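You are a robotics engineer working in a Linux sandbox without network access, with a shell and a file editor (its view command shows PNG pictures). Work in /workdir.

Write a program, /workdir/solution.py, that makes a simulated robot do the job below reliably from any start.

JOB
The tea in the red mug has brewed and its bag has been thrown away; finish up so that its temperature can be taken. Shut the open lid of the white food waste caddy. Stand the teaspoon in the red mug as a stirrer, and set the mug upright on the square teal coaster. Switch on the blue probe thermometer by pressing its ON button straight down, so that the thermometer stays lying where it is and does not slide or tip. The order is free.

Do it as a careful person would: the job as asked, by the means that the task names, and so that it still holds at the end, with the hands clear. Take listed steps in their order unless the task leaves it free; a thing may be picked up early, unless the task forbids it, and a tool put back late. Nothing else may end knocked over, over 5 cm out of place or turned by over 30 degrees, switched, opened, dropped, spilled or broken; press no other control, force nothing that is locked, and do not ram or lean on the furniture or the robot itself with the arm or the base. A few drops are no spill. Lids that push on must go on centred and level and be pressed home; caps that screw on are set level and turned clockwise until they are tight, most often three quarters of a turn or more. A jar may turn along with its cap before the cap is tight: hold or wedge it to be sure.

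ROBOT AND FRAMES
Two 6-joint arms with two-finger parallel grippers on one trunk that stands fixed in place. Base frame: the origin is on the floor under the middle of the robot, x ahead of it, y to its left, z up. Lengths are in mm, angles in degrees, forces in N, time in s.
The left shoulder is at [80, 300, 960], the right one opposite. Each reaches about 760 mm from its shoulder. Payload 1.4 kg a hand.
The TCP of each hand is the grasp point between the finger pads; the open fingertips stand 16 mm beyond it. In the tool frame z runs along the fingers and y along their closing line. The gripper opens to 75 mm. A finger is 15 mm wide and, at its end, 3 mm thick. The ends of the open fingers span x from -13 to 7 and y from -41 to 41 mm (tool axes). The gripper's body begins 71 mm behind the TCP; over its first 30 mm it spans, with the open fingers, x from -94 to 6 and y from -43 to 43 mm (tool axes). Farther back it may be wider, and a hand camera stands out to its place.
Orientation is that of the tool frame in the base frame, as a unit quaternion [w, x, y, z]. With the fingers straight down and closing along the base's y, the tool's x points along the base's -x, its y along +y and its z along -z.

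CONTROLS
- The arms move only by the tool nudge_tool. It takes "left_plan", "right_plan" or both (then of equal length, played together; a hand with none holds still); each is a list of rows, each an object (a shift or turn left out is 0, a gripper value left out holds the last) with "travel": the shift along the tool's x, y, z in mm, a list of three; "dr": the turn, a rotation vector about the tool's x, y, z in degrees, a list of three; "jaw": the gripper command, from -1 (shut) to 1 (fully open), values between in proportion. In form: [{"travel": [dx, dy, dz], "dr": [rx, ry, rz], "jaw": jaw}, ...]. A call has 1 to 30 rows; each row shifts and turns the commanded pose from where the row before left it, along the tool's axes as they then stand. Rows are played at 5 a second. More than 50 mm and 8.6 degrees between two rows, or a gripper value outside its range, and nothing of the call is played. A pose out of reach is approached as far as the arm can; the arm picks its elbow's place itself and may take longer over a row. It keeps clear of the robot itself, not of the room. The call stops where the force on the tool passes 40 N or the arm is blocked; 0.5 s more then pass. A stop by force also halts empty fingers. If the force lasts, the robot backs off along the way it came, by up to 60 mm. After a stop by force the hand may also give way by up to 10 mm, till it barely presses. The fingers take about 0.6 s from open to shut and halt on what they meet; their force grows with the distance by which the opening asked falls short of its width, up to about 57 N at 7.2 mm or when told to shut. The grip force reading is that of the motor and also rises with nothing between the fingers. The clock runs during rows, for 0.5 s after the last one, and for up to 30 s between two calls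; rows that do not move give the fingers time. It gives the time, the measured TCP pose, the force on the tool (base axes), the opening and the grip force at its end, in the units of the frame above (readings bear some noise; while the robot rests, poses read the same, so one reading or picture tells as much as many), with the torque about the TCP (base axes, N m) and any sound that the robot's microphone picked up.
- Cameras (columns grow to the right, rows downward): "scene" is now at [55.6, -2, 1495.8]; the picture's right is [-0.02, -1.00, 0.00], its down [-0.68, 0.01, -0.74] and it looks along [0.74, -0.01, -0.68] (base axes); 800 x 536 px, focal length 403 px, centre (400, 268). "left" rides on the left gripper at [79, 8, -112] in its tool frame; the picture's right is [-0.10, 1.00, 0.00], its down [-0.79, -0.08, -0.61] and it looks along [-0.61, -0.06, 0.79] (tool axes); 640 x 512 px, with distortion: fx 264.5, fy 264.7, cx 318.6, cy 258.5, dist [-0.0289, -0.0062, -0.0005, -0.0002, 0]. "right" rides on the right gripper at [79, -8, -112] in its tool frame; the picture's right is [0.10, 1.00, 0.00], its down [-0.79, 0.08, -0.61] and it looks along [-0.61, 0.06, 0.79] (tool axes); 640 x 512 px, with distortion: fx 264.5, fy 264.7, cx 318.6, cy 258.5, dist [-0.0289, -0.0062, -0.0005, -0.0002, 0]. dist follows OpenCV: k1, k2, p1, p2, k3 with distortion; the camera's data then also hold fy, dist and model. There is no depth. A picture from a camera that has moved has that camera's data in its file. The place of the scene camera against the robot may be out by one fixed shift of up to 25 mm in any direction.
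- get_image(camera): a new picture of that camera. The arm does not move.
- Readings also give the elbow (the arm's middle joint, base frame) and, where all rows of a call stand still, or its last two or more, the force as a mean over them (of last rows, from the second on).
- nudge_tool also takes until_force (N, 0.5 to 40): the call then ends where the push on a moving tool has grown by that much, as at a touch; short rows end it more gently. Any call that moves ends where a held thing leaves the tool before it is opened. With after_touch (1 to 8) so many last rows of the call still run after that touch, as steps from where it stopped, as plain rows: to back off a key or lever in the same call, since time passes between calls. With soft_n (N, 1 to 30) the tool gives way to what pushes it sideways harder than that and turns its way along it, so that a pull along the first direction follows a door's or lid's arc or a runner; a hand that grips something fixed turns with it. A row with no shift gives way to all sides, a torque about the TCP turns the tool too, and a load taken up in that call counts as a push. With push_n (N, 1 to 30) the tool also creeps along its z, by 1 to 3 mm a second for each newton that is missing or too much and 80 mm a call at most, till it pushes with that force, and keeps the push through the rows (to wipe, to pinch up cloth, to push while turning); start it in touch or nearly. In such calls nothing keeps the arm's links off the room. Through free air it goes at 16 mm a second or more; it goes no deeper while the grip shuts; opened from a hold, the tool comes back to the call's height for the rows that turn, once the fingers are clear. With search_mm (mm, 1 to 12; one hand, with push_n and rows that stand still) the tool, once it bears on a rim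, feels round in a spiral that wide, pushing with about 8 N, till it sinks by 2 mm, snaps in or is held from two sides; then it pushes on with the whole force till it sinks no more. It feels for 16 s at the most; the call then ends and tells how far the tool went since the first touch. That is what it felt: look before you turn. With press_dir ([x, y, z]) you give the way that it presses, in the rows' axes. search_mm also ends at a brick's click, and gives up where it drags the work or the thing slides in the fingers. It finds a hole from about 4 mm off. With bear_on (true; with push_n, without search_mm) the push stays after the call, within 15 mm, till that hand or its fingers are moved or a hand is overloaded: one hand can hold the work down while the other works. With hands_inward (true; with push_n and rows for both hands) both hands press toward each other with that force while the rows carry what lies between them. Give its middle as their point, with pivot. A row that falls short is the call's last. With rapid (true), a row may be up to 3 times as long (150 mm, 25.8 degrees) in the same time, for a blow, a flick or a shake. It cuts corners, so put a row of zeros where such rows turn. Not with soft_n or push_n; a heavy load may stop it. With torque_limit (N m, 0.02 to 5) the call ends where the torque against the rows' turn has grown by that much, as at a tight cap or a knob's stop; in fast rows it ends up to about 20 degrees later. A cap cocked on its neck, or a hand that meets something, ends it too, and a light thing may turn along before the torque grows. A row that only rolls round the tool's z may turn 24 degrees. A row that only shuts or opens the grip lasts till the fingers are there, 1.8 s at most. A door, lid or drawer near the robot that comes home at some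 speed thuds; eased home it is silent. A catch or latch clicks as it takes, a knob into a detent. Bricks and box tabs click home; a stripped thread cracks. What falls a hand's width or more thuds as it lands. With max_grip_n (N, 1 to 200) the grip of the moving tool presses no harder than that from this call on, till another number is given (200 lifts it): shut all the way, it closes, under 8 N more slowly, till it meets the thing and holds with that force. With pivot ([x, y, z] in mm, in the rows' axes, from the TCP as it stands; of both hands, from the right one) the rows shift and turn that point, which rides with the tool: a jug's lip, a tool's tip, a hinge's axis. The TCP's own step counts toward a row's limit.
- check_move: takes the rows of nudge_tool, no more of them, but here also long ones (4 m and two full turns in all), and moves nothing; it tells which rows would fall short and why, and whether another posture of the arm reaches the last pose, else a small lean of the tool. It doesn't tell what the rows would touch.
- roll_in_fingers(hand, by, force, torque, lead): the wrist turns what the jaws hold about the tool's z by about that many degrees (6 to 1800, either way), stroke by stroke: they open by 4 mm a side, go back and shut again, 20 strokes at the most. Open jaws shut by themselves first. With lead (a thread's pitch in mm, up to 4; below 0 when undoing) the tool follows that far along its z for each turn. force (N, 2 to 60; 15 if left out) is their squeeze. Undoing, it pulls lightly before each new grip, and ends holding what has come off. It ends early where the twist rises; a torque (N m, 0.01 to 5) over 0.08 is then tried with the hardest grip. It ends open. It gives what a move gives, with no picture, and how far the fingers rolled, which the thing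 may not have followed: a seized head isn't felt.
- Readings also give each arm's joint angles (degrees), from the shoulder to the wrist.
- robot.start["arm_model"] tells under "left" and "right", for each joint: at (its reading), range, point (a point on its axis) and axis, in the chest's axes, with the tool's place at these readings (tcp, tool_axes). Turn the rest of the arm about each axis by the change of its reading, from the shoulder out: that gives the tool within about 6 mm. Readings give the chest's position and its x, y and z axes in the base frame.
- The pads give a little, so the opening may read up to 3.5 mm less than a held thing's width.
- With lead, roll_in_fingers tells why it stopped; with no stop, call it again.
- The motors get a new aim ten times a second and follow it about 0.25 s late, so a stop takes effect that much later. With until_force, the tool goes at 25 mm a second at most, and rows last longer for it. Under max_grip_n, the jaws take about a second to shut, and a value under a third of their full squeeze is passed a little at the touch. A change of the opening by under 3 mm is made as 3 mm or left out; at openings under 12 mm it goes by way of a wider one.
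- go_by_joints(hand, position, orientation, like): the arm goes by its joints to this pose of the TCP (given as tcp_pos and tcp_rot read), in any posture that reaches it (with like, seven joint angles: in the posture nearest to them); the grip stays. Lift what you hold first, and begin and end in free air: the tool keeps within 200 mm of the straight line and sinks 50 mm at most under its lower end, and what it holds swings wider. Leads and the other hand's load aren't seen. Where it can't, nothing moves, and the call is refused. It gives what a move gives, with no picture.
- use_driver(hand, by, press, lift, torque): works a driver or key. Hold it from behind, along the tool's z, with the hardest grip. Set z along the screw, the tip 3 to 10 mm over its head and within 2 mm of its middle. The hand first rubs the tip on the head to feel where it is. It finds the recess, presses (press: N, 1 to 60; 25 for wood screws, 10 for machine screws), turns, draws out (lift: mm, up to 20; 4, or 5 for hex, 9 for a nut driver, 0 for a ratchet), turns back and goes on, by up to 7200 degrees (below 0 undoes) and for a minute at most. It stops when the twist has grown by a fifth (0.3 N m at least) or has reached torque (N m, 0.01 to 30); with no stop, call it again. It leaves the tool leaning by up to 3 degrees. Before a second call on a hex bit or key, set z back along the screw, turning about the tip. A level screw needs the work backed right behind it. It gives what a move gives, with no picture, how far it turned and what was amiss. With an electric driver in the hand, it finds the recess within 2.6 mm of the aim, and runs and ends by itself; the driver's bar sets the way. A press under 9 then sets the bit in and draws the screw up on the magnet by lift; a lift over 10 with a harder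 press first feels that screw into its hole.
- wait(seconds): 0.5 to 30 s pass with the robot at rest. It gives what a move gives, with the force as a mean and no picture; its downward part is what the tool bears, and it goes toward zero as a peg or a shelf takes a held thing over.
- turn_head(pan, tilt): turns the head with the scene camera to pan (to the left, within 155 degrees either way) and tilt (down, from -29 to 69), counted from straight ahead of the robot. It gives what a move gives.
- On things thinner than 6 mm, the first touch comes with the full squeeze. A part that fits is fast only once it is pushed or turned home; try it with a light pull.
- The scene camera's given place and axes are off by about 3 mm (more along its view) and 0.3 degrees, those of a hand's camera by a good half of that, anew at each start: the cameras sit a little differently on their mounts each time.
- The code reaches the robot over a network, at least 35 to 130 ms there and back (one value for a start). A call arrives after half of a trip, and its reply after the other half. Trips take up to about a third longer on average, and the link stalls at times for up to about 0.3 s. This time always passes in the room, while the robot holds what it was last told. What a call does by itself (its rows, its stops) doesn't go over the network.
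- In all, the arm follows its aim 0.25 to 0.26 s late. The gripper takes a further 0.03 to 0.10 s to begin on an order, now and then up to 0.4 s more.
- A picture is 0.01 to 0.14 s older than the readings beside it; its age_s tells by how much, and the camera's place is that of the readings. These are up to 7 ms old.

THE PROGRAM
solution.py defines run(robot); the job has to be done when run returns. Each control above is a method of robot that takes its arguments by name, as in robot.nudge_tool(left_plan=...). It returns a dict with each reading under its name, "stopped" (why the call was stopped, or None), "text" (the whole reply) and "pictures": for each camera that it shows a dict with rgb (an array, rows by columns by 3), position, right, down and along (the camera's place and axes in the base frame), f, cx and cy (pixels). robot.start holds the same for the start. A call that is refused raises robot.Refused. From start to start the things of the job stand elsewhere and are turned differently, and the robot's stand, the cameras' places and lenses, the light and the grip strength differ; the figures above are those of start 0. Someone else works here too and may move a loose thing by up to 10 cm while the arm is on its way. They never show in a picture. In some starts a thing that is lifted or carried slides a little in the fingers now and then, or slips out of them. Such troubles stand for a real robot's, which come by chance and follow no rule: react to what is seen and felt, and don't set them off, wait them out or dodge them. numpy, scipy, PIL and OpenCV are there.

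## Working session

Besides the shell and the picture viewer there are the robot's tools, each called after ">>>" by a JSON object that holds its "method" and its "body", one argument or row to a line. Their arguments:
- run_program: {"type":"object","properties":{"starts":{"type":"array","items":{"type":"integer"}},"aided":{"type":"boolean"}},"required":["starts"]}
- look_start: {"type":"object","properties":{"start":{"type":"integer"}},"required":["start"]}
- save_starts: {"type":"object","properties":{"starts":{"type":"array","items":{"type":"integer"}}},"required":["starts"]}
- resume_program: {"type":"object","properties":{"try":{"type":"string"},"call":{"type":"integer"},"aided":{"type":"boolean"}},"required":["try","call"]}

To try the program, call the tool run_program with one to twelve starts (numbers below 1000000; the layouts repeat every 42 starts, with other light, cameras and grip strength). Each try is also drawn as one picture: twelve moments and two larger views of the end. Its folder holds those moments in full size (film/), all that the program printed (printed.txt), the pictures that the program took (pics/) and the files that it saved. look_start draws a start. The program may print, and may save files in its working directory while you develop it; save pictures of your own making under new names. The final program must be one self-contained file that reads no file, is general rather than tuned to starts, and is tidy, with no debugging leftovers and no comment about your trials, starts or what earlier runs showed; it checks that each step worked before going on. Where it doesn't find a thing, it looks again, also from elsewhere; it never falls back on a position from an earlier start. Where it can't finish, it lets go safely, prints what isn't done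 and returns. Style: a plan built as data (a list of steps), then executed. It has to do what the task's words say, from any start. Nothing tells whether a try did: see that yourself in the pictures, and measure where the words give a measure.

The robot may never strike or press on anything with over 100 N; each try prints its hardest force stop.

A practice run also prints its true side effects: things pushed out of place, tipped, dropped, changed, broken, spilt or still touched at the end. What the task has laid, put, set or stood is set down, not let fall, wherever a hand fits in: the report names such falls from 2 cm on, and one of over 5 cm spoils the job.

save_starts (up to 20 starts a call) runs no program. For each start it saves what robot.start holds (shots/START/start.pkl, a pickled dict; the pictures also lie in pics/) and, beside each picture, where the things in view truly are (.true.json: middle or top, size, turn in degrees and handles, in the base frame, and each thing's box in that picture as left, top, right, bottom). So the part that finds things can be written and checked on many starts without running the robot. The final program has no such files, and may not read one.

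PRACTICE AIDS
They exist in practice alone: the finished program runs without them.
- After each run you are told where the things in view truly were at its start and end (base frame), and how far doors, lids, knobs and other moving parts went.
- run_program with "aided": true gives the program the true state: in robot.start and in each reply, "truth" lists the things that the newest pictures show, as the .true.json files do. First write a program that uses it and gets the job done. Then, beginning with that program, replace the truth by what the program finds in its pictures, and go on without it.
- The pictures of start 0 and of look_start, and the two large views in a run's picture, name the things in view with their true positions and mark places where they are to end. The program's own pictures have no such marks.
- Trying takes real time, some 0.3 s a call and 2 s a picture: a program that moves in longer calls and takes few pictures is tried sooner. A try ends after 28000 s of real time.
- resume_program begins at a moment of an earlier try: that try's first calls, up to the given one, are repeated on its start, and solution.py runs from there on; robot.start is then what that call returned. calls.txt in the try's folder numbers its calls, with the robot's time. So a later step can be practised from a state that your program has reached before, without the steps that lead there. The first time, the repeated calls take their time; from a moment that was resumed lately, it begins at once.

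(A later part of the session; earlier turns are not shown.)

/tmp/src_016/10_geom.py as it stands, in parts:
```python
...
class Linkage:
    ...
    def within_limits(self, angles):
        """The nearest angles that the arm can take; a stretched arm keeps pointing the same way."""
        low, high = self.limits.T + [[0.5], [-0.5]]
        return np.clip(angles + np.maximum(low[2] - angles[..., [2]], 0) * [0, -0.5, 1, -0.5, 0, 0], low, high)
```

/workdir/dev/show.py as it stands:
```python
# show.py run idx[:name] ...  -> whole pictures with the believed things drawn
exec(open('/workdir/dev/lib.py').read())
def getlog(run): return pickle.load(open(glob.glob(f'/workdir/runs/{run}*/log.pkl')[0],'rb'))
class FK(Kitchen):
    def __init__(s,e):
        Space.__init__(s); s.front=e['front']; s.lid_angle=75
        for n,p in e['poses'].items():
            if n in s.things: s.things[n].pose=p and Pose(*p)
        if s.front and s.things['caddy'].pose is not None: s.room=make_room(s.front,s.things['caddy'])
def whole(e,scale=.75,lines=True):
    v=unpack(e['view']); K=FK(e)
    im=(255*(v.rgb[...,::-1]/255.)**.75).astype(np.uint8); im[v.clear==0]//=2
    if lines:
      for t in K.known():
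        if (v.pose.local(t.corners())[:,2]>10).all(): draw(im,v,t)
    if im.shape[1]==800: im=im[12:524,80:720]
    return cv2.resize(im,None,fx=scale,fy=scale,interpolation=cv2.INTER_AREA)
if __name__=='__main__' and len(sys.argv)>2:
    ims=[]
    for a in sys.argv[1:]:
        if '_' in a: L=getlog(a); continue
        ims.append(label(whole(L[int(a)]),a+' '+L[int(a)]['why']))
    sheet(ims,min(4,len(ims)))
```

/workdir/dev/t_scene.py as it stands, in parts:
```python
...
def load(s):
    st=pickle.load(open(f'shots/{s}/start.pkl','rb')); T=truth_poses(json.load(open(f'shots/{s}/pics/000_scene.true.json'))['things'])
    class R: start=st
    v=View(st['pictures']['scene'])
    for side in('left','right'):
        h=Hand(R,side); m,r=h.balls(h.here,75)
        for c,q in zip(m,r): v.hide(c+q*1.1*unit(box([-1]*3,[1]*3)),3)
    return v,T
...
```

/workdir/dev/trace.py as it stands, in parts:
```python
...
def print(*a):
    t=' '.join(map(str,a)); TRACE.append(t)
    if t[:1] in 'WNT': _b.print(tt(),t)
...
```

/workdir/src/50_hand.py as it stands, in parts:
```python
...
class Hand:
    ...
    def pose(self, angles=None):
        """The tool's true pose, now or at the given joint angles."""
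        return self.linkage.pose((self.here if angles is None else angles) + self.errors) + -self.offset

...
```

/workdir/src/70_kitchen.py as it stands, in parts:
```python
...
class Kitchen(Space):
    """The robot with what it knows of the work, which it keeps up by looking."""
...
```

View /tmp/s.png

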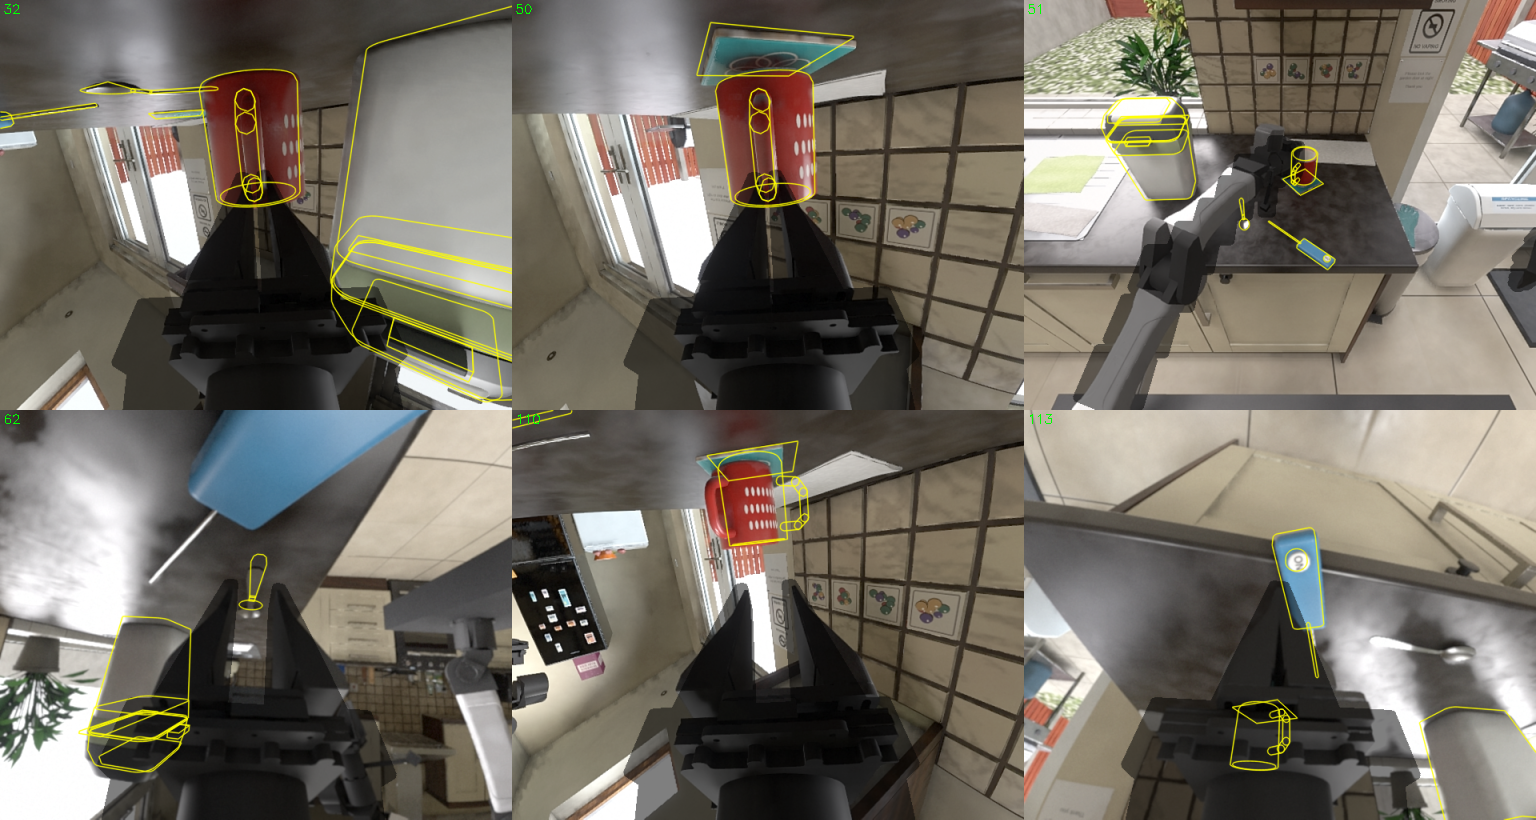

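```bash
cd /workdir && awk '($2>566 && $2<592) || ($2>1138 && $2<1172)' runs/019_start64/calls.txt | tr '\n' ';' | sed 's/ s nudge_tool//g'; echo; cat > solution.py <<'E'
import pickle
def run(robot):
    s=robot.start
    print({k:v for k,v in s.items() if k not in('pictures','arm_model','truth','text')})
    for c in('right','scene'): robot.get_image(camera=c)
E
```

```text
254 566.9;255 567.9;256 568.9;257 569.0 s get_image;258 570.6;259 571.6;260 572.6;261 573.9;262 574.9;263 575.8;264 577.0;265 578.2;266 579.8;267 581.2;268 582.5;269 584.3;270 590.1;271 590.2 s get_image;570 1138.1;571 1141.5;572 1141.5 s get_image;573 1143.7;574 1144.7;575 1145.6;576 1146.6;577 1147.6;578 1148.6;579 1149.9;580 1150.9;581 1151.9;582 1152.9;583 1153.8;584 1154.8;585 1156.4;586 1157.6;587 1158.7;588 1159.9;589 1161.1;590 1162.3;591 1163.4;592 1164.6;593 1165.8;594 1167.0;595 1168.4;596 1170.0;
```

>>> {"method": "resume_program", "body": {
  "try": "019_start64",
  "call": 266,
  "aided": true
}}

```text
start 64: the program ran to its end; ended at 580 s after 2 calls; force stops 0; side effects: teaspoon is still touched; picture: runs/022_start64/film.png
truly, at the start (base frame, mm): caddy lid middle [758.0, 350.0, 1155.0], turned to 75.0 degrees (shut 0.0, open 75.0); probe thermometer button middle [430.0, -108.0, 918.0], slid to -0.0 (shut 0.0, open 3.0); teaspoon middle [600.0, 119.0, 905.0], turned -168.0 degrees; mug middle [728.0, 167.0, 946.0], turned 93.0 degrees; coaster middle [743.0, -64.0, 903.0], turned -55.0 degrees; probe thermometer middle [491.0, -40.0, 908.0], turned 48.0 degrees; food waste caddy middle [710.0, 350.0, 1008.0], turned -90.0 degrees
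truly, at the end (base frame, mm): caddy lid middle [709.0, 350.0, 1145.0], turned to -0.0 degrees (shut 0.0, open 75.0); probe thermometer button middle [430.0, -108.0, 918.0], slid to -0.0 (shut 0.0, open 3.0); teaspoon middle [490.0, 97.0, 905.0], turned 91.0 degrees; mug middle [727.0, -56.0, 952.0], turned 148.0 degrees; coaster middle [749.0, -65.0, 903.0], turned -55.0 degrees; probe thermometer middle [491.0, -40.0, 908.0], turned 48.0 degrees; food waste caddy middle [710.0, 350.0, 1008.0], turned -90.0 degrees; end cupboard door middle [459.0, 13.0, 511.0], turned to 0.0 degrees (shut 0.0, open 105.0); cleaning cloth middle [571.0, 665.0, 906.0], its own corners [[543.0, 792.0, 904.0], [508.0, 556.0, 904.0], [511.0, 555.0, 906.0], [545.0, 789.0, 906.0]], 56% lying open
truly, parts that move: caddy lid turns from 0 (shut) to 75 (open) degrees: 75 at the start, -0 to 75 on the way, -0 at the end; probe thermometer button slides from 0 (shut) to 3 (open) mm: -0 at the start, -0 to -0 on the way, -0 at the end; end cupboard door turns from 0 (shut) to 105 (open) degrees: 0 at the start, 0 to 0 on the way, 0 at the end
{'stopped': None, 't': 579.8, 'left_tcp_pos': [253.0, 448.4, 1058.0], 'left_tcp_rot': [0.19, -0.301, 0.932, 0.074], 'left_ft_force': [2.1, 0.3, 1.7], 'left_mean force': [1.77, 0.52, 1.55], 'left_ft_torque': [0.03, -0.04, 0.06], 'left_grip_width': 29.6, 'left_finger_force': 0.1, 'left_joint angles': [-36.6, -15.6, 0.0, 100.5, 71.6, 91.0, -1.0], 'left_elbow': [18.8, 269.9, 1214.0], 'right_tcp_pos': [489.5, 31.7, 918.2], 'right_tcp_rot': [0.239, -0.603, 0.727, 0.226], 'right_ft_force': [-2.7, -1.3, 3.6], 'right_mean force': [-3.43, -1.23, 3.12], 'right_ft_torque': [0.02, 0.09, -0.03], 'right_grip_width': 0.0, 'right_finger_force': 44.7, 'right_joint angles':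 [31.8, 47.2, 0.0, 55.8, 50.6, 61.0, -40.6], 'right_elbow': [242.1, -187.1, 1139.0], "right joints allow a turn about the tool's z of": [160.0, -70.0], 'chest position': [0.1, -0.1, 960.1], 'chest axes': [[1.0, 0.0, 0.0], [0.0, 1.0, 0.0], [0.0, 0.0, 1.0]], 'head pan, tilt': [0.0, 45.0], 'stops so far': 3}
```

```bash
cd /workdir && ls runs/022_start64/pics runs/022_start64/film | head -30; python3 - <<'E'
import cv2,glob,numpy as np
f=sorted(glob.glob('/workdir/runs/022_start64/pics/*.png'))
r=cv2.imread([x for x in f if 'right' in x][-1]); s=cv2.imread([x for x in f if 'scene' in x][-1])
g=lambda i:(255*(i/255.)**.6).astype(np.uint8)
a=cv2.resize(g(r)[60:360,170:470],(700,700),interpolation=cv2.INTER_CUBIC); b=cv2.resize(g(s)[200:400,310:510],(700,700),interpolation=cv2.INTER_CUBIC)
cv2.imwrite('/tmp/s.png',np.hstack([a,b]))
E
```

```text
runs/022_start64/film:
00_0s.png
01_26s.png
02_61s.png
03_90s.png
04_123s.png
05_164s.png
06_205s.png
07_260s.png
08_329s.png
09_415s.png
10_513s.png
11_580s.png

runs/022_start64/pics:
310_right.json
310_right.png
311_scene.json
311_scene.png
```

View /tmp/s.png

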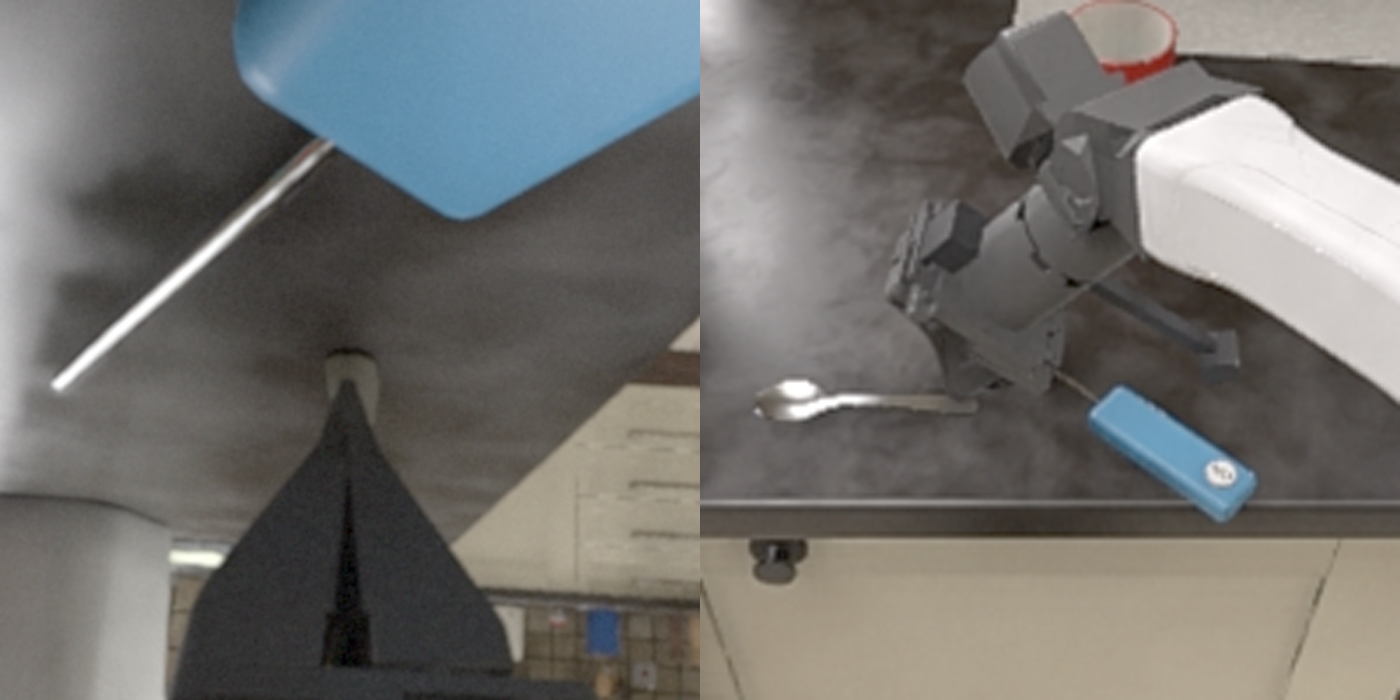

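```bash
cd /workdir && for d in runs/01[0-9]_*; do f=$d/trace.txt; [ -f $f ] || f=$d/printed.txt; awk -v d=$d '/MOVE spoon/{m=$0; sub(/.*MOVE spoon /,"",m); sub(/ open.*/,"",m); if(p)print "ok",p; p=m} /did not get hold of the spoon/{print "FAIL",p,d; p=""} END{if(p)print "ok",p}' $f; done | sed 's/\[ */[/; s/ -\?0\. .*\]/]/; s/left at //; s/right at //' | sort | uniq -c | sort -k2,2 -k3 | head -50; grep -l blocked runs/*/printed.txt
```

```text
      1 FAIL [-26.  ] p0 runs/016_start22
      7 FAIL [-50.  ] p40 runs/019_start64
      1 ok [-10.  ] p10
      1 ok [-12.  -3.  15.] p41
      1 ok [-24. ] p40
      1 ok [-30.  ] p0
      1 ok [-32.  ] p40
      6 ok [-4.] p20
     10 ok [-4.] p40
      3 ok [-42. ] p20
      4 ok [-44. ] p10
      2 ok [-45. ] p10
     11 ok [-46.  ] p20
      4 ok [-47.  ] p10
      3 ok [-47.  ] p30
      9 ok [-48.  ] p0
      6 ok [-49.  ] p28
      2 ok [-50.  ] p40
      4 ok [-51.  ] p35
      2 ok [-6.  3. 15.] p16
      2 ok [-7.  3. 16.] p16
      1 ok [-7.] p10
      3 ok [-7.] p30
      1 ok [-9.  3. 16.] p16
      1 ok [-9. -3. 16.] p16
runs/009_start2/printed.txt
runs/010_start0/printed.txt
runs/019_start64/printed.txt
```

>>> {"method": "resume_program", "body": {
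  "try": "019_start64",
  "call": 103,
  "aided": true
}}

```text
start 64: the program ran to its end; ended at 245 s after 2 calls; force stops 0; side effects: mug is still touched; picture: runs/023_start64/film.png
truly, at the start (base frame, mm): caddy lid middle [758.0, 350.0, 1155.0], turned to 75.0 degrees (shut 0.0, open 75.0); probe thermometer button middle [430.0, -108.0, 918.0], slid to -0.0 (shut 0.0, open 3.0); teaspoon middle [600.0, 119.0, 905.0], turned -168.0 degrees; mug middle [728.0, 167.0, 946.0], turned 93.0 degrees; coaster middle [743.0, -64.0, 903.0], turned -55.0 degrees; probe thermometer middle [491.0, -40.0, 908.0], turned 48.0 degrees; food waste caddy middle [710.0, 350.0, 1008.0], turned -90.0 degrees
truly, at the end (base frame, mm): caddy lid middle [709.0, 350.0, 1145.0], turned to -0.0 degrees (shut 0.0, open 75.0); probe thermometer button middle [430.0, -108.0, 918.0], slid to -0.0 (shut 0.0, open 3.0); teaspoon middle [600.0, 119.0, 905.0], turned -168.0 degrees; mug middle [728.0, -47.0, 954.0], turned 141.0 degrees; coaster middle [743.0, -64.0, 903.0], turned -55.0 degrees; probe thermometer middle [491.0, -40.0, 908.0], turned 48.0 degrees; tea towel middle [916.0, -166.0, 901.0], its own corners [[856.0, 12.0, 901.0], [832.0, -328.0, 901.0], [836.0, -330.0, 902.0], [861.0, 8.0, 903.0]], 55% lying open; food waste caddy middle [710.0, 350.0, 1008.0], turned -90.0 degrees
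truly, parts that move: caddy lid turns from 0 (shut) to 75 (open) degrees: 75 at the start, -0 to 75 on the way, -0 at the end; probe thermometer button slides from 0 (shut) to 3 (open) mm: -0 at the start, -0 to -0 on the way, -0 at the end
{'stopped': None, 't': 245.3, 'left_tcp_pos': [693.3, -33.3, 1010.3], 'left_tcp_rot': [0.575, 0.256, 0.756, -0.179], 'left_ft_force': [9.0, -4.4, -1.2], 'left_ft_torque': [0.11, 0.14, 0.06], 'left_grip_width': 10.4, 'left_finger_force': 57.9, 'left_joint angles': [25.7, 59.6, 0.0, 38.4, 8.2, 80.1, -4.3], 'left_elbow': [282.9, 192.1, 1093.9], 'right_tcp_pos': [257.5, -432.9, 1060.1], 'right_tcp_rot': [0.152, 0.323, 0.933, -0.05], 'right_ft_force': [2.2, -0.7, -0.1], 'right_ft_torque': [-0.03, -0.05, 0.03], 'right_grip_width': 75.0, 'right_finger_force': 0.1, 'right_joint angles': [-33.9, -11.8, 0.0, 96.2, 77.2, 91.0, 4.0], 'right_elbow': [32.1, -281.1, 1218.0], "left joints allow a turn about the tool's z of": [110.0, -120.0], 'chest position': [0.2, -0.1, 960.1], 'chest axes': [[1.0, 0.0, -0.0001], [0.0, 1.0, 0.0], [0.0001, 0.0, 1.0]], 'head pan, tilt': [0.0, 45.0]}
```

```bash
cd /workdir && cat > solution.py <<'E'
def run(robot):
    print(robot.start['text'][:600])
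    for rows in ([[0,0,0]]*2,[[0,0,0]]*4,[[-1,0,0],[0,0,0]],[[-2,0,0],[-2,0,0],[0,0,0]],[[-2,0,0],[-2,0,0],[0,0,0]],[[-2,0,0],[-2,0,0],[0,0,0]]):
        o=robot.nudge_tool(left_plan=[{'travel':r} for r in rows])
        print(rows,o['stopped'],o['t'],o['left_tcp_pos'],o['left_ft_force'],o['left_joint angles'])
        if o['stopped']: print(o['text'][:500]); break
E
```

```text
(no output)
```

>>> {"method": "resume_program", "body": {
  "try": "019_start64",
  "call": 103
}}

```text
start 64: the program ran to its end; ended at 252 s after 6 calls; force stops 0; side effects: mug is still touched; picture: runs/024_start64/film.png
truly, at the start (base frame, mm): caddy lid middle [758.0, 350.0, 1155.0], turned to 75.0 degrees (shut 0.0, open 75.0); probe thermometer button middle [430.0, -108.0, 918.0], slid to -0.0 (shut 0.0, open 3.0); teaspoon middle [600.0, 119.0, 905.0], turned -168.0 degrees; mug middle [728.0, 167.0, 946.0], turned 93.0 degrees; coaster middle [743.0, -64.0, 903.0], turned -55.0 degrees; probe thermometer middle [491.0, -40.0, 908.0], turned 48.0 degrees; food waste caddy middle [710.0, 350.0, 1008.0], turned -90.0 degrees
truly, at the end (base frame, mm): caddy lid middle [709.0, 350.0, 1145.0], turned to -0.0 degrees (shut 0.0, open 75.0); probe thermometer button middle [430.0, -108.0, 918.0], slid to -0.0 (shut 0.0, open 3.0); teaspoon middle [600.0, 119.0, 905.0], turned -168.0 degrees; mug middle [729.0, -47.0, 973.0], turned 141.0 degrees; coaster middle [743.0, -64.0, 903.0], turned -55.0 degrees; probe thermometer middle [491.0, -40.0, 908.0], turned 48.0 degrees; tea towel middle [916.0, -166.0, 901.0], its own corners [[856.0, 12.0, 901.0], [832.0, -328.0, 901.0], [836.0, -330.0, 902.0], [861.0, 8.0, 903.0]], 55% lying open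; food waste caddy middle [710.0, 350.0, 1008.0], turned -90.0 degrees
truly, parts that move: caddy lid turns from 0 (shut) to 75 (open) degrees: 75 at the start, -0 to 75 on the way, -0 at the end; probe thermometer button slides from 0 (shut) to 3 (open) mm: -0 at the start, -0 to -0 on the way, -0 at the end
t: 245.3
left_tcp_pos: [694.2, -33.2, 1010.8]
left_tcp_rot: [0.579, 0.255, 0.754, -0.177]
left_ft_force: [-5.8, 2.6, -4.7]
left_ft_torque: [0.09, -0.01, 0.1]
left_grip_width: 10.4
left_finger_force: 57.9
left_joint angles: [25.8, 59.4, 0.0, 39.1, 7.3, 80.4, -4.3]
left_elbow: [282.9, 193.1, 1093.9]
right_tcp_pos: [257.6, -432.9, 1060.1]
right_tcp_rot: [0.152, 0.323, 0.933, -0.05]
right_ft_force: [2.1, -0.8, -0.1]
right_ft_torque: [-0.03, -0.05, 0.03]
right_grip_width: 75.0
right_finger_force: 0.1
right_joint angles: [-33.9, -11.8, 0.0, 96.2, 77.2, 91.0, 4.0]
right_elbow: [32.1, -281.1, 1218.0]

[[0, 0, 0], [0, 0, 0]] None 246.3 [693.9, -33.4, 1011.1] [-4.3, 1.8, -5.6] [25.8, 59.3, 0.0, 39.2, 7.2, 80.5, -4.3]
[[0, 0, 0], [0, 0, 0], [0, 0, 0], [0, 0, 0]] None 247.6 [693.9, -33.5, 1011.1] [-3.8, 3.2, -5.2] [25.8, 59.3, 0.0, 39.2, 7.2, 80.5, -4.3]
[[-1, 0, 0], [0, 0, 0]] None 248.6 [693.7, -33.3, 1011.1] [-6.6, 3.1, -6.9] [25.8, 59.3, 0.0, 39.2, 7.4, 80.5, -4.3]
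[[-2, 0, 0], [-2, 0, 0], [0, 0, 0]] None 249.8 [693.4, -33.4, 1023.8] [-9.7, 4.6, -5.0] [25.8, 59.2, 0.0, 36.8, 9.2, 80.4, -4.4]
[[-2, 0, 0], [-2, 0, 0], [0, 0, 0]] None 251.0 [694.6, -34.2, 1023.8] [-9.6, 4.5, -6.8] [25.8, 60.8, 0.0, 33.3, 11.6, 80.4, -4.4]
[[-2, 0, 0], [-2, 0, 0], [0, 0, 0]] None 252.2 [694.7, -34.4, 1029.0] [-13.4, 6.8, -7.9] [25.9, 61.4, 0.0, 31.2, 13.2, 80.4, -4.4]
```

```bash
cd /workdir && grep -B3 -A1 blocked runs/009_start2/printed.txt runs/010_start0/printed.txt | cut -c1-260 | head -30; cat > solution.py <<'E'
import numpy as np
def run(robot):
    # press the held mug on the coaster step by step, then lift fast, to see what counts as blocked
    def go(rows):
        o=robot.nudge_tool(left_plan=[{'travel':r} for r in rows])
        print(rows[0],len(rows),o['stopped'],o['t'],o['left_tcp_pos'],o['left_ft_force'],o['left_joint angles'][1:5]); return o['stopped']
    for rows in ([[0,0,4]]*2+[[0,0,0]],)*5:
        if go(rows): break
E
```

```text
runs/009_start2/printed.txt-[ 525.9  -60.2 1023.4] ([540.0, -64.0, 991.0], 140.0, 79, [924.0, 1058.0])
runs/009_start2/printed.txt--3 68.3 [ 523.3  -58.6 1048.7] F [-9.1, 7.2, 18.6] w 11.3 52.1 bias [0.  5.8 2.2 9.9 0.1 0.2]  
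runs/009_start2/printed.txt-[ 525.9  -60.2 1015.4] ([541.0, -65.0, 993.0], 139.0, 81, [926.0, 1060.0])
runs/009_start2/printed.txt:-10 71.5 [ 518.3  -55.6 1057.1] F [-4.1, 3.5, 4.7] w 11.3 52.2 bias [0. 0. 0. 0. 0. 0.] stopped in row 1 (left hand): the arm was blocked (hand on something outside); the commanded pose is now the measured one 
runs/009_start2/printed.txt-[ 525.9  -60.2 1008.4] ([539.0, -63.0, 996.0], 139.0, 83, [929.0, 1064.0])
--
runs/010_start0/printed.txt-((-0.0, [690.0, 200.0, 1118.0]), ([660.0, 200.0, 1008.0], -90.0, 0))
runs/010_start0/printed.txt-9 49.6 [ 619.6  201.7 1187.4] F [1.6, -0.4, 10.4] w 0.0 43.8 bias [ 0.2  3.5  3.  11.9  0.3  0. ]  
runs/010_start0/printed.txt-((-0.0, [690.0, 200.0, 1118.0]), ([660.0, 200.0, 1008.0], -90.0, 0))
runs/010_start0/printed.txt:12 51.1 [ 621.7  201.1 1197.3] F [1.4, 0.4, 1.7] w 0.0 43.7 bias [ 0.   4.7  3.7 14.7 -0.1  0.2] stopped in row 2 (left hand): the arm was blocked (hand on something outside); the commanded pose is now the measured one 
runs/010_start0/printed.txt-((-0.0, [690.0, 200.0, 1118.0]), ([660.0, 200.0, 1008.0], -90.0, 0))
```

>>> {"method": "resume_program", "body": {
  "try": "019_start64",
  "call": 103
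}}

```text
start 64: the program ran to its end; ended at 248 s after 2 calls; force stops 0; side effects: mug is still touched; picture: runs/025_start64/film.png
truly, at the start (base frame, mm): caddy lid middle [758.0, 350.0, 1155.0], turned to 75.0 degrees (shut 0.0, open 75.0); probe thermometer button middle [430.0, -108.0, 918.0], slid to -0.0 (shut 0.0, open 3.0); teaspoon middle [600.0, 119.0, 905.0], turned -168.0 degrees; mug middle [728.0, 167.0, 946.0], turned 93.0 degrees; coaster middle [743.0, -64.0, 903.0], turned -55.0 degrees; probe thermometer middle [491.0, -40.0, 908.0], turned 48.0 degrees; food waste caddy middle [710.0, 350.0, 1008.0], turned -90.0 degrees
truly, at the end (base frame, mm): caddy lid middle [709.0, 350.0, 1145.0], turned to -0.0 degrees (shut 0.0, open 75.0); probe thermometer button middle [430.0, -108.0, 918.0], slid to -0.0 (shut 0.0, open 3.0); teaspoon middle [600.0, 119.0, 905.0], turned -168.0 degrees; mug middle [730.0, -50.0, 953.0], turned 141.0 degrees; coaster middle [743.0, -64.0, 903.0], turned -55.0 degrees; probe thermometer middle [491.0, -40.0, 908.0], turned 48.0 degrees; tea towel middle [916.0, -166.0, 901.0], its own corners [[856.0, 12.0, 901.0], [832.0, -328.0, 901.0], [836.0, -330.0, 902.0], [861.0, 8.0, 903.0]], 55% lying open; food waste caddy middle [710.0, 350.0, 1008.0], turned -90.0 degrees
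truly, parts that move: caddy lid turns from 0 (shut) to 75 (open) degrees: 75 at the start, -0 to 75 on the way, -0 at the end; probe thermometer button slides from 0 (shut) to 3 (open) mm: -0 at the start, -0 to -0 on the way, -0 at the end
[0, 0, 4] 3 None 246.7 [699.6, -38.3, 1014.4] [-16.4, 8.4, -7.0] [63.7, 0.0, 30.2, 11.6]
[0, 0, 4] 3 stopped in row 3 (left hand): the arm was blocked; the commanded pose is now the measured one 248.2 [700.5, -38.4, 1007.6] [-8.0, 4.1, -2.9] [68.1, 0.0, 21.5, 17.7]
```

```bash
cd /workdir && cat > solution.py <<'E'
def run(robot):
    s=robot.start
    print({k:v for k,v in s.items() if k.startswith('right_')})
    for c in('right','scene'): o=robot.get_image(camera=c)
    print([ (t['name'],t.get('centre'),t.get('yaw'),t.get('now')) for t in o['truth'] if 'therm' in t['name']])
E
```

```text
(no output)
```

>>> {"method": "resume_program", "body": {
  "try": "019_start64",
  "call": 586,
  "aided": true
}}

```text
start 64: the program ran to its end; ended at 1158 s after 2 calls; force stops 0; side effects: probe was pushed out of place; picture: runs/026_start64/film.png
truly, at the start (base frame, mm): caddy lid middle [758.0, 350.0, 1155.0], turned to 75.0 degrees (shut 0.0, open 75.0); probe thermometer button middle [430.0, -108.0, 918.0], slid to -0.0 (shut 0.0, open 3.0); teaspoon middle [600.0, 119.0, 905.0], turned -168.0 degrees; mug middle [728.0, 167.0, 946.0], turned 93.0 degrees; coaster middle [743.0, -64.0, 903.0], turned -55.0 degrees; probe thermometer middle [491.0, -40.0, 908.0], turned 48.0 degrees; food waste caddy middle [710.0, 350.0, 1008.0], turned -90.0 degrees
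truly, at the end (base frame, mm): caddy lid middle [709.0, 350.0, 1145.0], turned to -0.0 degrees (shut 0.0, open 75.0); probe thermometer button middle [400.0, -73.0, 918.0], slid to -0.0 (shut 0.0, open 3.0); teaspoon middle [498.0, 94.0, 905.0], turned 91.0 degrees; mug middle [727.0, -56.0, 952.0], turned 148.0 degrees; coaster middle [749.0, -65.0, 903.0], turned -55.0 degrees; probe thermometer middle [490.0, -58.0, 908.0], turned 10.0 degrees; cleaning cloth middle [571.0, 665.0, 906.0], its own corners [[543.0, 792.0, 904.0], [508.0, 556.0, 904.0], [511.0, 555.0, 906.0], [545.0, 789.0, 906.0]], 56% lying open; end cupboard door middle [459.0, 13.0, 511.0], turned to 0.0 degrees (shut 0.0, open 105.0)
truly, parts that move: caddy lid turns from 0 (shut) to 75 (open) degrees: 75 at the start, -0 to 75 on the way, -0 at the end; probe thermometer button slides from 0 (shut) to 3 (open) mm: -0 at the start, -0 to 0.7 on the way, -0 at the end; end cupboard door turns from 0 (shut) to 105 (open) degrees: 0 at the start, 0 to 0 on the way, 0 at the end
{'right_tcp_pos': [421.9, -90.7, 934.4], 'right_tcp_rot': [0.066, -0.022, 0.998, -0.012], 'right_ft_force': [-1.9, -1.0, -0.5], 'right_ft_torque': [0.01, -0.01, -0.02], 'right_grip_width': 0.0, 'right_finger_force': 44.8, 'right_joint angles': [29.2, 37.3, 0.0, 64.6, 72.1, 94.7, 26.4], 'right_elbow': [217.1, -212.1, 1170.0]}
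[('probe thermometer button', [400.0, -73.0, 918.0], None, -0.0), ('probe thermometer', [490.0, -58.0, 908.0], 10.0, None)]
```

```bash
cd /workdir && cat > /tmp/e.py <<'E'
exec(open('/workdir/dev/show.py').read().split("if __name__")[0])
st=pickle.load(open('shots/5/start.pkl','rb'))
class R: start=st
K=Kitchen(R)
A=pickle.load(open('runs/021_start47/aims.pkl','rb'))
for r in A:
    if 'after' in r and len(r['aims'])>8:
        h=K.hands[r['side']=='right']; a=h.linkage.within_limits(r['aims'])[-1]
        print(r['side'][0],int(r['t']),r['why'][-2][:6],'lead',a-r['after'],'mm',h.linkage.pose(a).pos-h.linkage.pose(r['after']).pos)
L=getlog('019_start64')
for i,e in enumerate(L):
    if e['cam']=='right' and e['why']=='track': print(i,int(e['t']),e['name'],e['tool'][0])
E
python3 /tmp/e.py; cat > solution.py <<'E'
def run(robot):
    def show(o): print(o['t'],o['stopped'],'L',o['left_tcp_pos'],o['left_joint angles'],'R',o['right_tcp_pos'],o['right_joint angles'])
    show(robot.start)
    for i in range(6):
        o=robot.nudge_tool(left_plan=[{'travel':[0,0,4]}]*2+[{}]); show(o)
        if o['stopped']: break
    show(robot.wait(seconds=1))
    show(robot.nudge_tool(right_plan=[{'travel':[0,0,0]}]*3))
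    for d in ([0,0,-30],[0,0,30],[0,30,0],[0,-30,0]): show(robot.nudge_tool(right_plan=[{'travel':d}]+[{}]*2))
E
```

```text
l 4 go lead [ 0.1 -0.2  0.2 -0.3  0.1  0.4] mm [0.3 0.4 1.2]
l 7 go lead [ 0.4  0.4 -0.6  0.7  0.4 -0.1] mm [-0.1  1.   0.4]
r 19 go lead [-0.1 -0.3  0.4 -0.4 -0.  -0.3] mm [-0.2 -0.4  0.2]
r 22 go lead [-0.3  0.3 -0.5  0.4 -0.3  0.3] mm [ 0.7 -1.2  1. ]
r 31 travel lead [-0.   0.6 -0.8  0.1 -0.7 -0.5] mm [1.4 2.5 1.1]
r 60 travel lead [-0.5 -0.2  0.2  0.5  0.2 -0. ] mm [-4.  -0.2 -0.7]
l 65 travel lead [-0.2  0.6 -0.3 -0.6 -0.2  0.1] mm [ 3.1 -2.  -0.9]
l 76 pull_l lead [-0.   1.6  0.9  4.2  0.2  0.1] mm [ -8.5   1.5 -33.4]
l 89 travel lead [ 0.5 -0.1 -0.2  0.9  0.6  0.6] mm [-3.5 -1.   0.9]
r 94 travel lead [ 0.2  0.5 -0.6 -0.4 -0.3 -0.5] mm [1.6 3.6 2.2]
r 100 travel lead [-0.6 -0.3  0.3  0.5  0.   0. ] mm [-4.1 -0.1 -0.6]
l 107 travel lead [-0.3  0.9 -0.9  0.4 -0.5 -0.3] mm [ 1.6 -1.1 -2.9]
l 112 travel lead [ 0.2 -0.2 -0.1  0.5  0.2  0.1] mm [-1.8 -0.7  1. ]
r 117 travel lead [-0.   1.  -0.5 -0.2 -0.2 -0.3] mm [ 2.9  0.7 -5.5]
r 150 bring lead [-0.3 -2.5 -0.9 -2.9 -1.8  0.2] mm [ 6.5  2.  40.3]
r 169 travel lead [-0.4 -0.3  0.4  0.4  0.1  0.1] mm [-3.7  0.3 -0.9]
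r 174 travel lead [-0.1  0.1  0.7 -0.4 -0.3  0.4] mm [ 0.6  0.6 -3.5]
r 179 travel lead [-0.6 -0.4  0.6 -0.  -0.1 -0.8] mm [-3.4 -1.  -1.6]
l 184 travel lead [-0.2  0.9 -1.2  0.3 -0.5 -0.4] mm [ 3.3 -1.5 -0.9]
l 192 travel lead [-0.4 -1.   0.6 -0.5  0.   0.1] mm [-1.4 -1.8  2.9]
l 206 bring lead [ 0.2  0.5 -0.7  0.6  0.2  0. ] mm [0.5 0.2 0. ]
l 220 travel lead [ 0.3 -0.1 -0.3  0.8 -0.3 -0.3] mm [-3.4  0.1  1.2]
l 225 travel lead [-0.2  0.4 -0.1  0.2 -0.2 -0.3] mm [-0.7 -0.6 -2.8]
l 231 travel lead [-0.2 -0.5  0.2 -0.2 -0.1  0.1] mm [-1.5 -0.8  4.3]
l 235 travel lead [ 0.4  0.3  0.4  0.  -0.4 -0.1] mm [-1.1  3.  -3.9]
62 568 spoon [475.6  17.9 940.2]
65 609 spoon [487.7  13.5 938. ]
68 651 spoon [475.9  22.  937.8]
75 723 spoon [488.5  28.3 937.3]
78 755 thermometer [ 445.2 -121.2  959.3]
81 796 thermometer [ 437.6 -111.3  957.4]
84 839 thermometer [ 429.3 -102.4  958.2]
87 879 thermometer [ 429.6 -100.7  958.5]
94 954 spoon [488.7  34.5 940.5]
103 1039 spoon [472.5  20.2 937.2]
106 1079 spoon [492.5  16.6 938.3]
113 1141 thermometer [423.5 -93.4 960.3]
116 1184 thermometer [415.  -84.9 960.1]
```

>>> {"method": "resume_program", "body": {
  "try": "019_start64",
  "call": 103
}}

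```text
start 64: the program ran to its end; ended at 256 s after 8 calls; force stops 0; side effects: mug is still touched; picture: runs/027_start64/film.png
truly, at the start (base frame, mm): caddy lid middle [758.0, 350.0, 1155.0], turned to 75.0 degrees (shut 0.0, open 75.0); probe thermometer button middle [430.0, -108.0, 918.0], slid to -0.0 (shut 0.0, open 3.0); teaspoon middle [600.0, 119.0, 905.0], turned -168.0 degrees; mug middle [728.0, 167.0, 946.0], turned 93.0 degrees; coaster middle [743.0, -64.0, 903.0], turned -55.0 degrees; probe thermometer middle [491.0, -40.0, 908.0], turned 48.0 degrees; food waste caddy middle [710.0, 350.0, 1008.0], turned -90.0 degrees
truly, at the end (base frame, mm): caddy lid middle [709.0, 350.0, 1145.0], turned to -0.0 degrees (shut 0.0, open 75.0); probe thermometer button middle [430.0, -108.0, 918.0], slid to -0.0 (shut 0.0, open 3.0); teaspoon middle [600.0, 119.0, 905.0], turned -168.0 degrees; mug middle [729.0, -50.0, 953.0], turned 141.0 degrees; coaster middle [743.0, -64.0, 903.0], turned -55.0 degrees; probe thermometer middle [491.0, -40.0, 908.0], turned 48.0 degrees; tea towel middle [916.0, -166.0, 901.0], its own corners [[856.0, 12.0, 901.0], [832.0, -328.0, 901.0], [836.0, -330.0, 902.0], [861.0, 8.0, 903.0]], 55% lying open; food waste caddy middle [710.0, 350.0, 1008.0], turned -90.0 degrees
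truly, parts that move: caddy lid turns from 0 (shut) to 75 (open) degrees: 75 at the start, -0 to 75 on the way, -0 at the end; probe thermometer button slides from 0 (shut) to 3 (open) mm: -0 at the start, -0 to -0 on the way, -0 at the end
245.3 None L [693.3, -33.3, 1010.3] [25.7, 59.6, 0.0, 38.4, 8.2, 80.1, -4.3] R [257.5, -432.9, 1060.1] [-33.9, -11.8, 0.0, 96.2, 77.2, 91.0, 4.0]
246.7 None L [699.6, -38.3, 1014.4] [25.9, 63.7, 0.0, 30.2, 11.6, 80.1, -4.3] R [257.5, -432.9, 1060.1] [-33.9, -11.8, 0.0, 96.2, 77.2, 91.0, 4.0]
248.2 stopped in row 3 (left hand): the arm was blocked; the commanded pose is now the measured one L [700.5, -38.4, 1007.6] [25.9, 68.1, 0.0, 21.5, 17.7, 80.1, -4.3] R [257.7, -432.9, 1060.0] [-33.9, -11.8, 0.0, 96.2, 77.2, 91.0, 4.0]
249.7 None L [700.6, -38.3, 1007.7] [25.8, 68.1, 0.0, 21.4, 17.8, 80.1, -4.3] R [257.7, -432.8, 1060.0] [-33.9, -11.8, 0.0, 96.2, 77.2, 91.0, 4.0]
250.9 None L [700.6, -38.3, 1007.7] [25.8, 68.1, 0.0, 21.4, 17.8, 80.1, -4.3] R [257.7, -432.9, 1060.0] [-33.9, -11.8, 0.0, 96.2, 77.2, 91.0, 4.0]
252.1 None L [700.8, -38.5, 1007.8] [25.9, 68.4, 0.0, 20.8, 18.0, 80.1, -4.3] R [251.1, -427.0, 1088.9] [-33.7, -11.4, 0.0, 88.9, 83.8, 91.0, 4.2]
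253.2 None L [700.8, -38.5, 1007.8] [25.9, 68.4, 0.0, 20.8, 18.0, 80.1, -4.3] R [258.8, -433.2, 1061.3] [-33.8, -11.4, 0.0, 95.7, 77.4, 91.0, 4.1]
254.4 None L [700.8, -38.5, 1007.8] [25.9, 68.4, 0.0, 20.8, 18.0, 80.1, -4.3] R [275.1, -409.5, 1060.9] [-26.9, -11.0, 0.0, 95.3, 77.5, 92.8, 10.4]
255.6 None L [700.8, -38.5, 1007.8] [25.9, 68.4, 0.0, 20.8, 18.0, 80.2, -4.3] R [258.6, -435.1, 1061.4] [-34.0, -11.1, 0.0, 95.4, 77.5, 91.4, 4.2]
```

```bash
cd /workdir && awk '($2>1183)' runs/019_start64/calls.txt | tr '\n' ';' | sed 's/ s nudge_tool//g'; grep -h "heard\|PRESSED" runs/019_start61/trace.txt; cat > solution.py <<'E'
def run(robot):
    s=robot.start
    print({k:v for k,v in s.items() if k.startswith('right_tcp') or k in('t','heard')})
    print([l for l in s['text'].splitlines() if 'heard' in l or 'click' in l])
    for c in('right','scene'): o=robot.get_image(camera=c)
    print([ (t['name'],t.get('centre'),t.get('yaw'),t.get('now')) for t in o['truth'] if 'therm' in t['name']])
E
```

```text
601 1184.5;602 1184.6 s get_image;603 1186.7;604 1187.7;605 1188.7;606 1189.7;607 1190.8;608 1191.8;609 1192.8;610 1193.8;611 1194.8;612 1196.2;613 1197.3;614 1198.5;615 1199.7;616 1201.2;617 1202.7;618 1207.3;619 1207.4 s get_image;  80   heard thud
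 395   heard click
 401   heard click
 402   heard click
 405 PRESSED right p14 -2.0
```

>>> {"method": "resume_program", "body": {
  "try": "019_start64",
  "call": 614,
  "aided": true
}}

```text
start 64: the program ran to its end; ended at 1199 s after 2 calls; force stops 0; side effects: probe was pushed out of place; probe is still touched; probe power is still touched; picture: runs/028_start64/film.png
truly, at the start (base frame, mm): caddy lid middle [758.0, 350.0, 1155.0], turned to 75.0 degrees (shut 0.0, open 75.0); probe thermometer button middle [430.0, -108.0, 918.0], slid to -0.0 (shut 0.0, open 3.0); teaspoon middle [600.0, 119.0, 905.0], turned -168.0 degrees; mug middle [728.0, 167.0, 946.0], turned 93.0 degrees; coaster middle [743.0, -64.0, 903.0], turned -55.0 degrees; probe thermometer middle [491.0, -40.0, 908.0], turned 48.0 degrees; food waste caddy middle [710.0, 350.0, 1008.0], turned -90.0 degrees
truly, at the end (base frame, mm): caddy lid middle [709.0, 350.0, 1145.0], turned to -0.0 degrees (shut 0.0, open 75.0); probe thermometer button middle [396.0, -75.0, 909.0], slid to -0.0 (shut 0.0, open 3.0); teaspoon middle [498.0, 94.0, 905.0], turned 91.0 degrees; mug middle [727.0, -56.0, 952.0], turned 148.0 degrees; coaster middle [749.0, -65.0, 903.0], turned -55.0 degrees; probe thermometer middle [480.0, -52.0, 939.0], turned 16.0 degrees; cleaning cloth middle [571.0, 665.0, 906.0], its own corners [[543.0, 792.0, 904.0], [508.0, 556.0, 904.0], [511.0, 555.0, 906.0], [545.0, 789.0, 906.0]], 56% lying open; end cupboard door middle [459.0, 13.0, 511.0], turned to 0.0 degrees (shut 0.0, open 105.0)
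truly, parts that move: caddy lid turns from 0 (shut) to 75 (open) degrees: 75 at the start, -0 to 75 on the way, -0 at the end; probe thermometer button slides from 0 (shut) to 3 (open) mm: -0 at the start, -0 to 0.5 on the way, -0 at the end; end cupboard door turns from 0 (shut) to 105 (open) degrees: 0 at the start, 0 to 0 on the way, 0 at the end
{'t': 1198.5, 'right_tcp_pos': [407.7, -82.0, 930.9], 'right_tcp_rot': [0.054, 0.029, 0.998, -0.015], 'heard': 'click'}
['heard: click']
[('probe thermometer button', [396.0, -75.0, 909.0], None, -0.0), ('probe thermometer', [480.0, -52.0, 939.0], 16.0, None)]
```

```bash
cd /workdir && tail -12 runs/019_start61/trace.txt; awk '($2>388)' runs/019_start61/calls.txt | tr '\n' ';' | sed 's/ s nudge_tool//g'; grep -h -B1 -A2 "heard click" runs/01[6-9]*/trace.txt | grep -v "^--" | grep "PRESSED\|heard" | awk '/heard/{n++} /PRESSED/{print n,$3,$4,$5; n=0}' | sort | uniq -c
```

```text
 359   #51 stirrer 0.17
 372   #52 inspect mug l sup 0.75 dz 3 moved 22 err [-7, -21, 0] yaw 24 tilt 0/0
 372   #52 stirrer 0.56
 388   #54 inspect thermometer r sup 0.96 dz -1 moved 1 err [3, -8, 0] yaw -0 tilt 0/0
 388 EASIEST ['thermometer', 'worktop'] right p14
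 391   #55 track thermometer r sup 0.98 dz 1 moved 0 err [3, -8, 0] yaw -0 tilt 0/0
 395   heard click
 401   heard click
 402   heard click
 405 PRESSED right p14 -2.0
The job is done.
 410 END 57 cpu 73 real 1047
172 389.7;173 391.3;174 391.4 s get_image;175 393.2;176 394.2;177 395.4;178 396.3;179 397.3;180 398.3;181 399.3;182 400.7;183 401.9;184 403.3;185 404.9;186 409.5;187 409.5 s get_image;      2 1 right p11 -2.0
      1 1 right p14 -4.0
      1 1 right p17 -4.0
      1 1 right p23 -2.0
      6 1 right p8 -2.0
      2 1 right p8 -4.0
      5 1 right p8 -6.0
      1 1 right p8 -8.0
      1 2 right p23 -2.0
      1 3 right p14 -2.0
      1 3 right p8 -2.0
```

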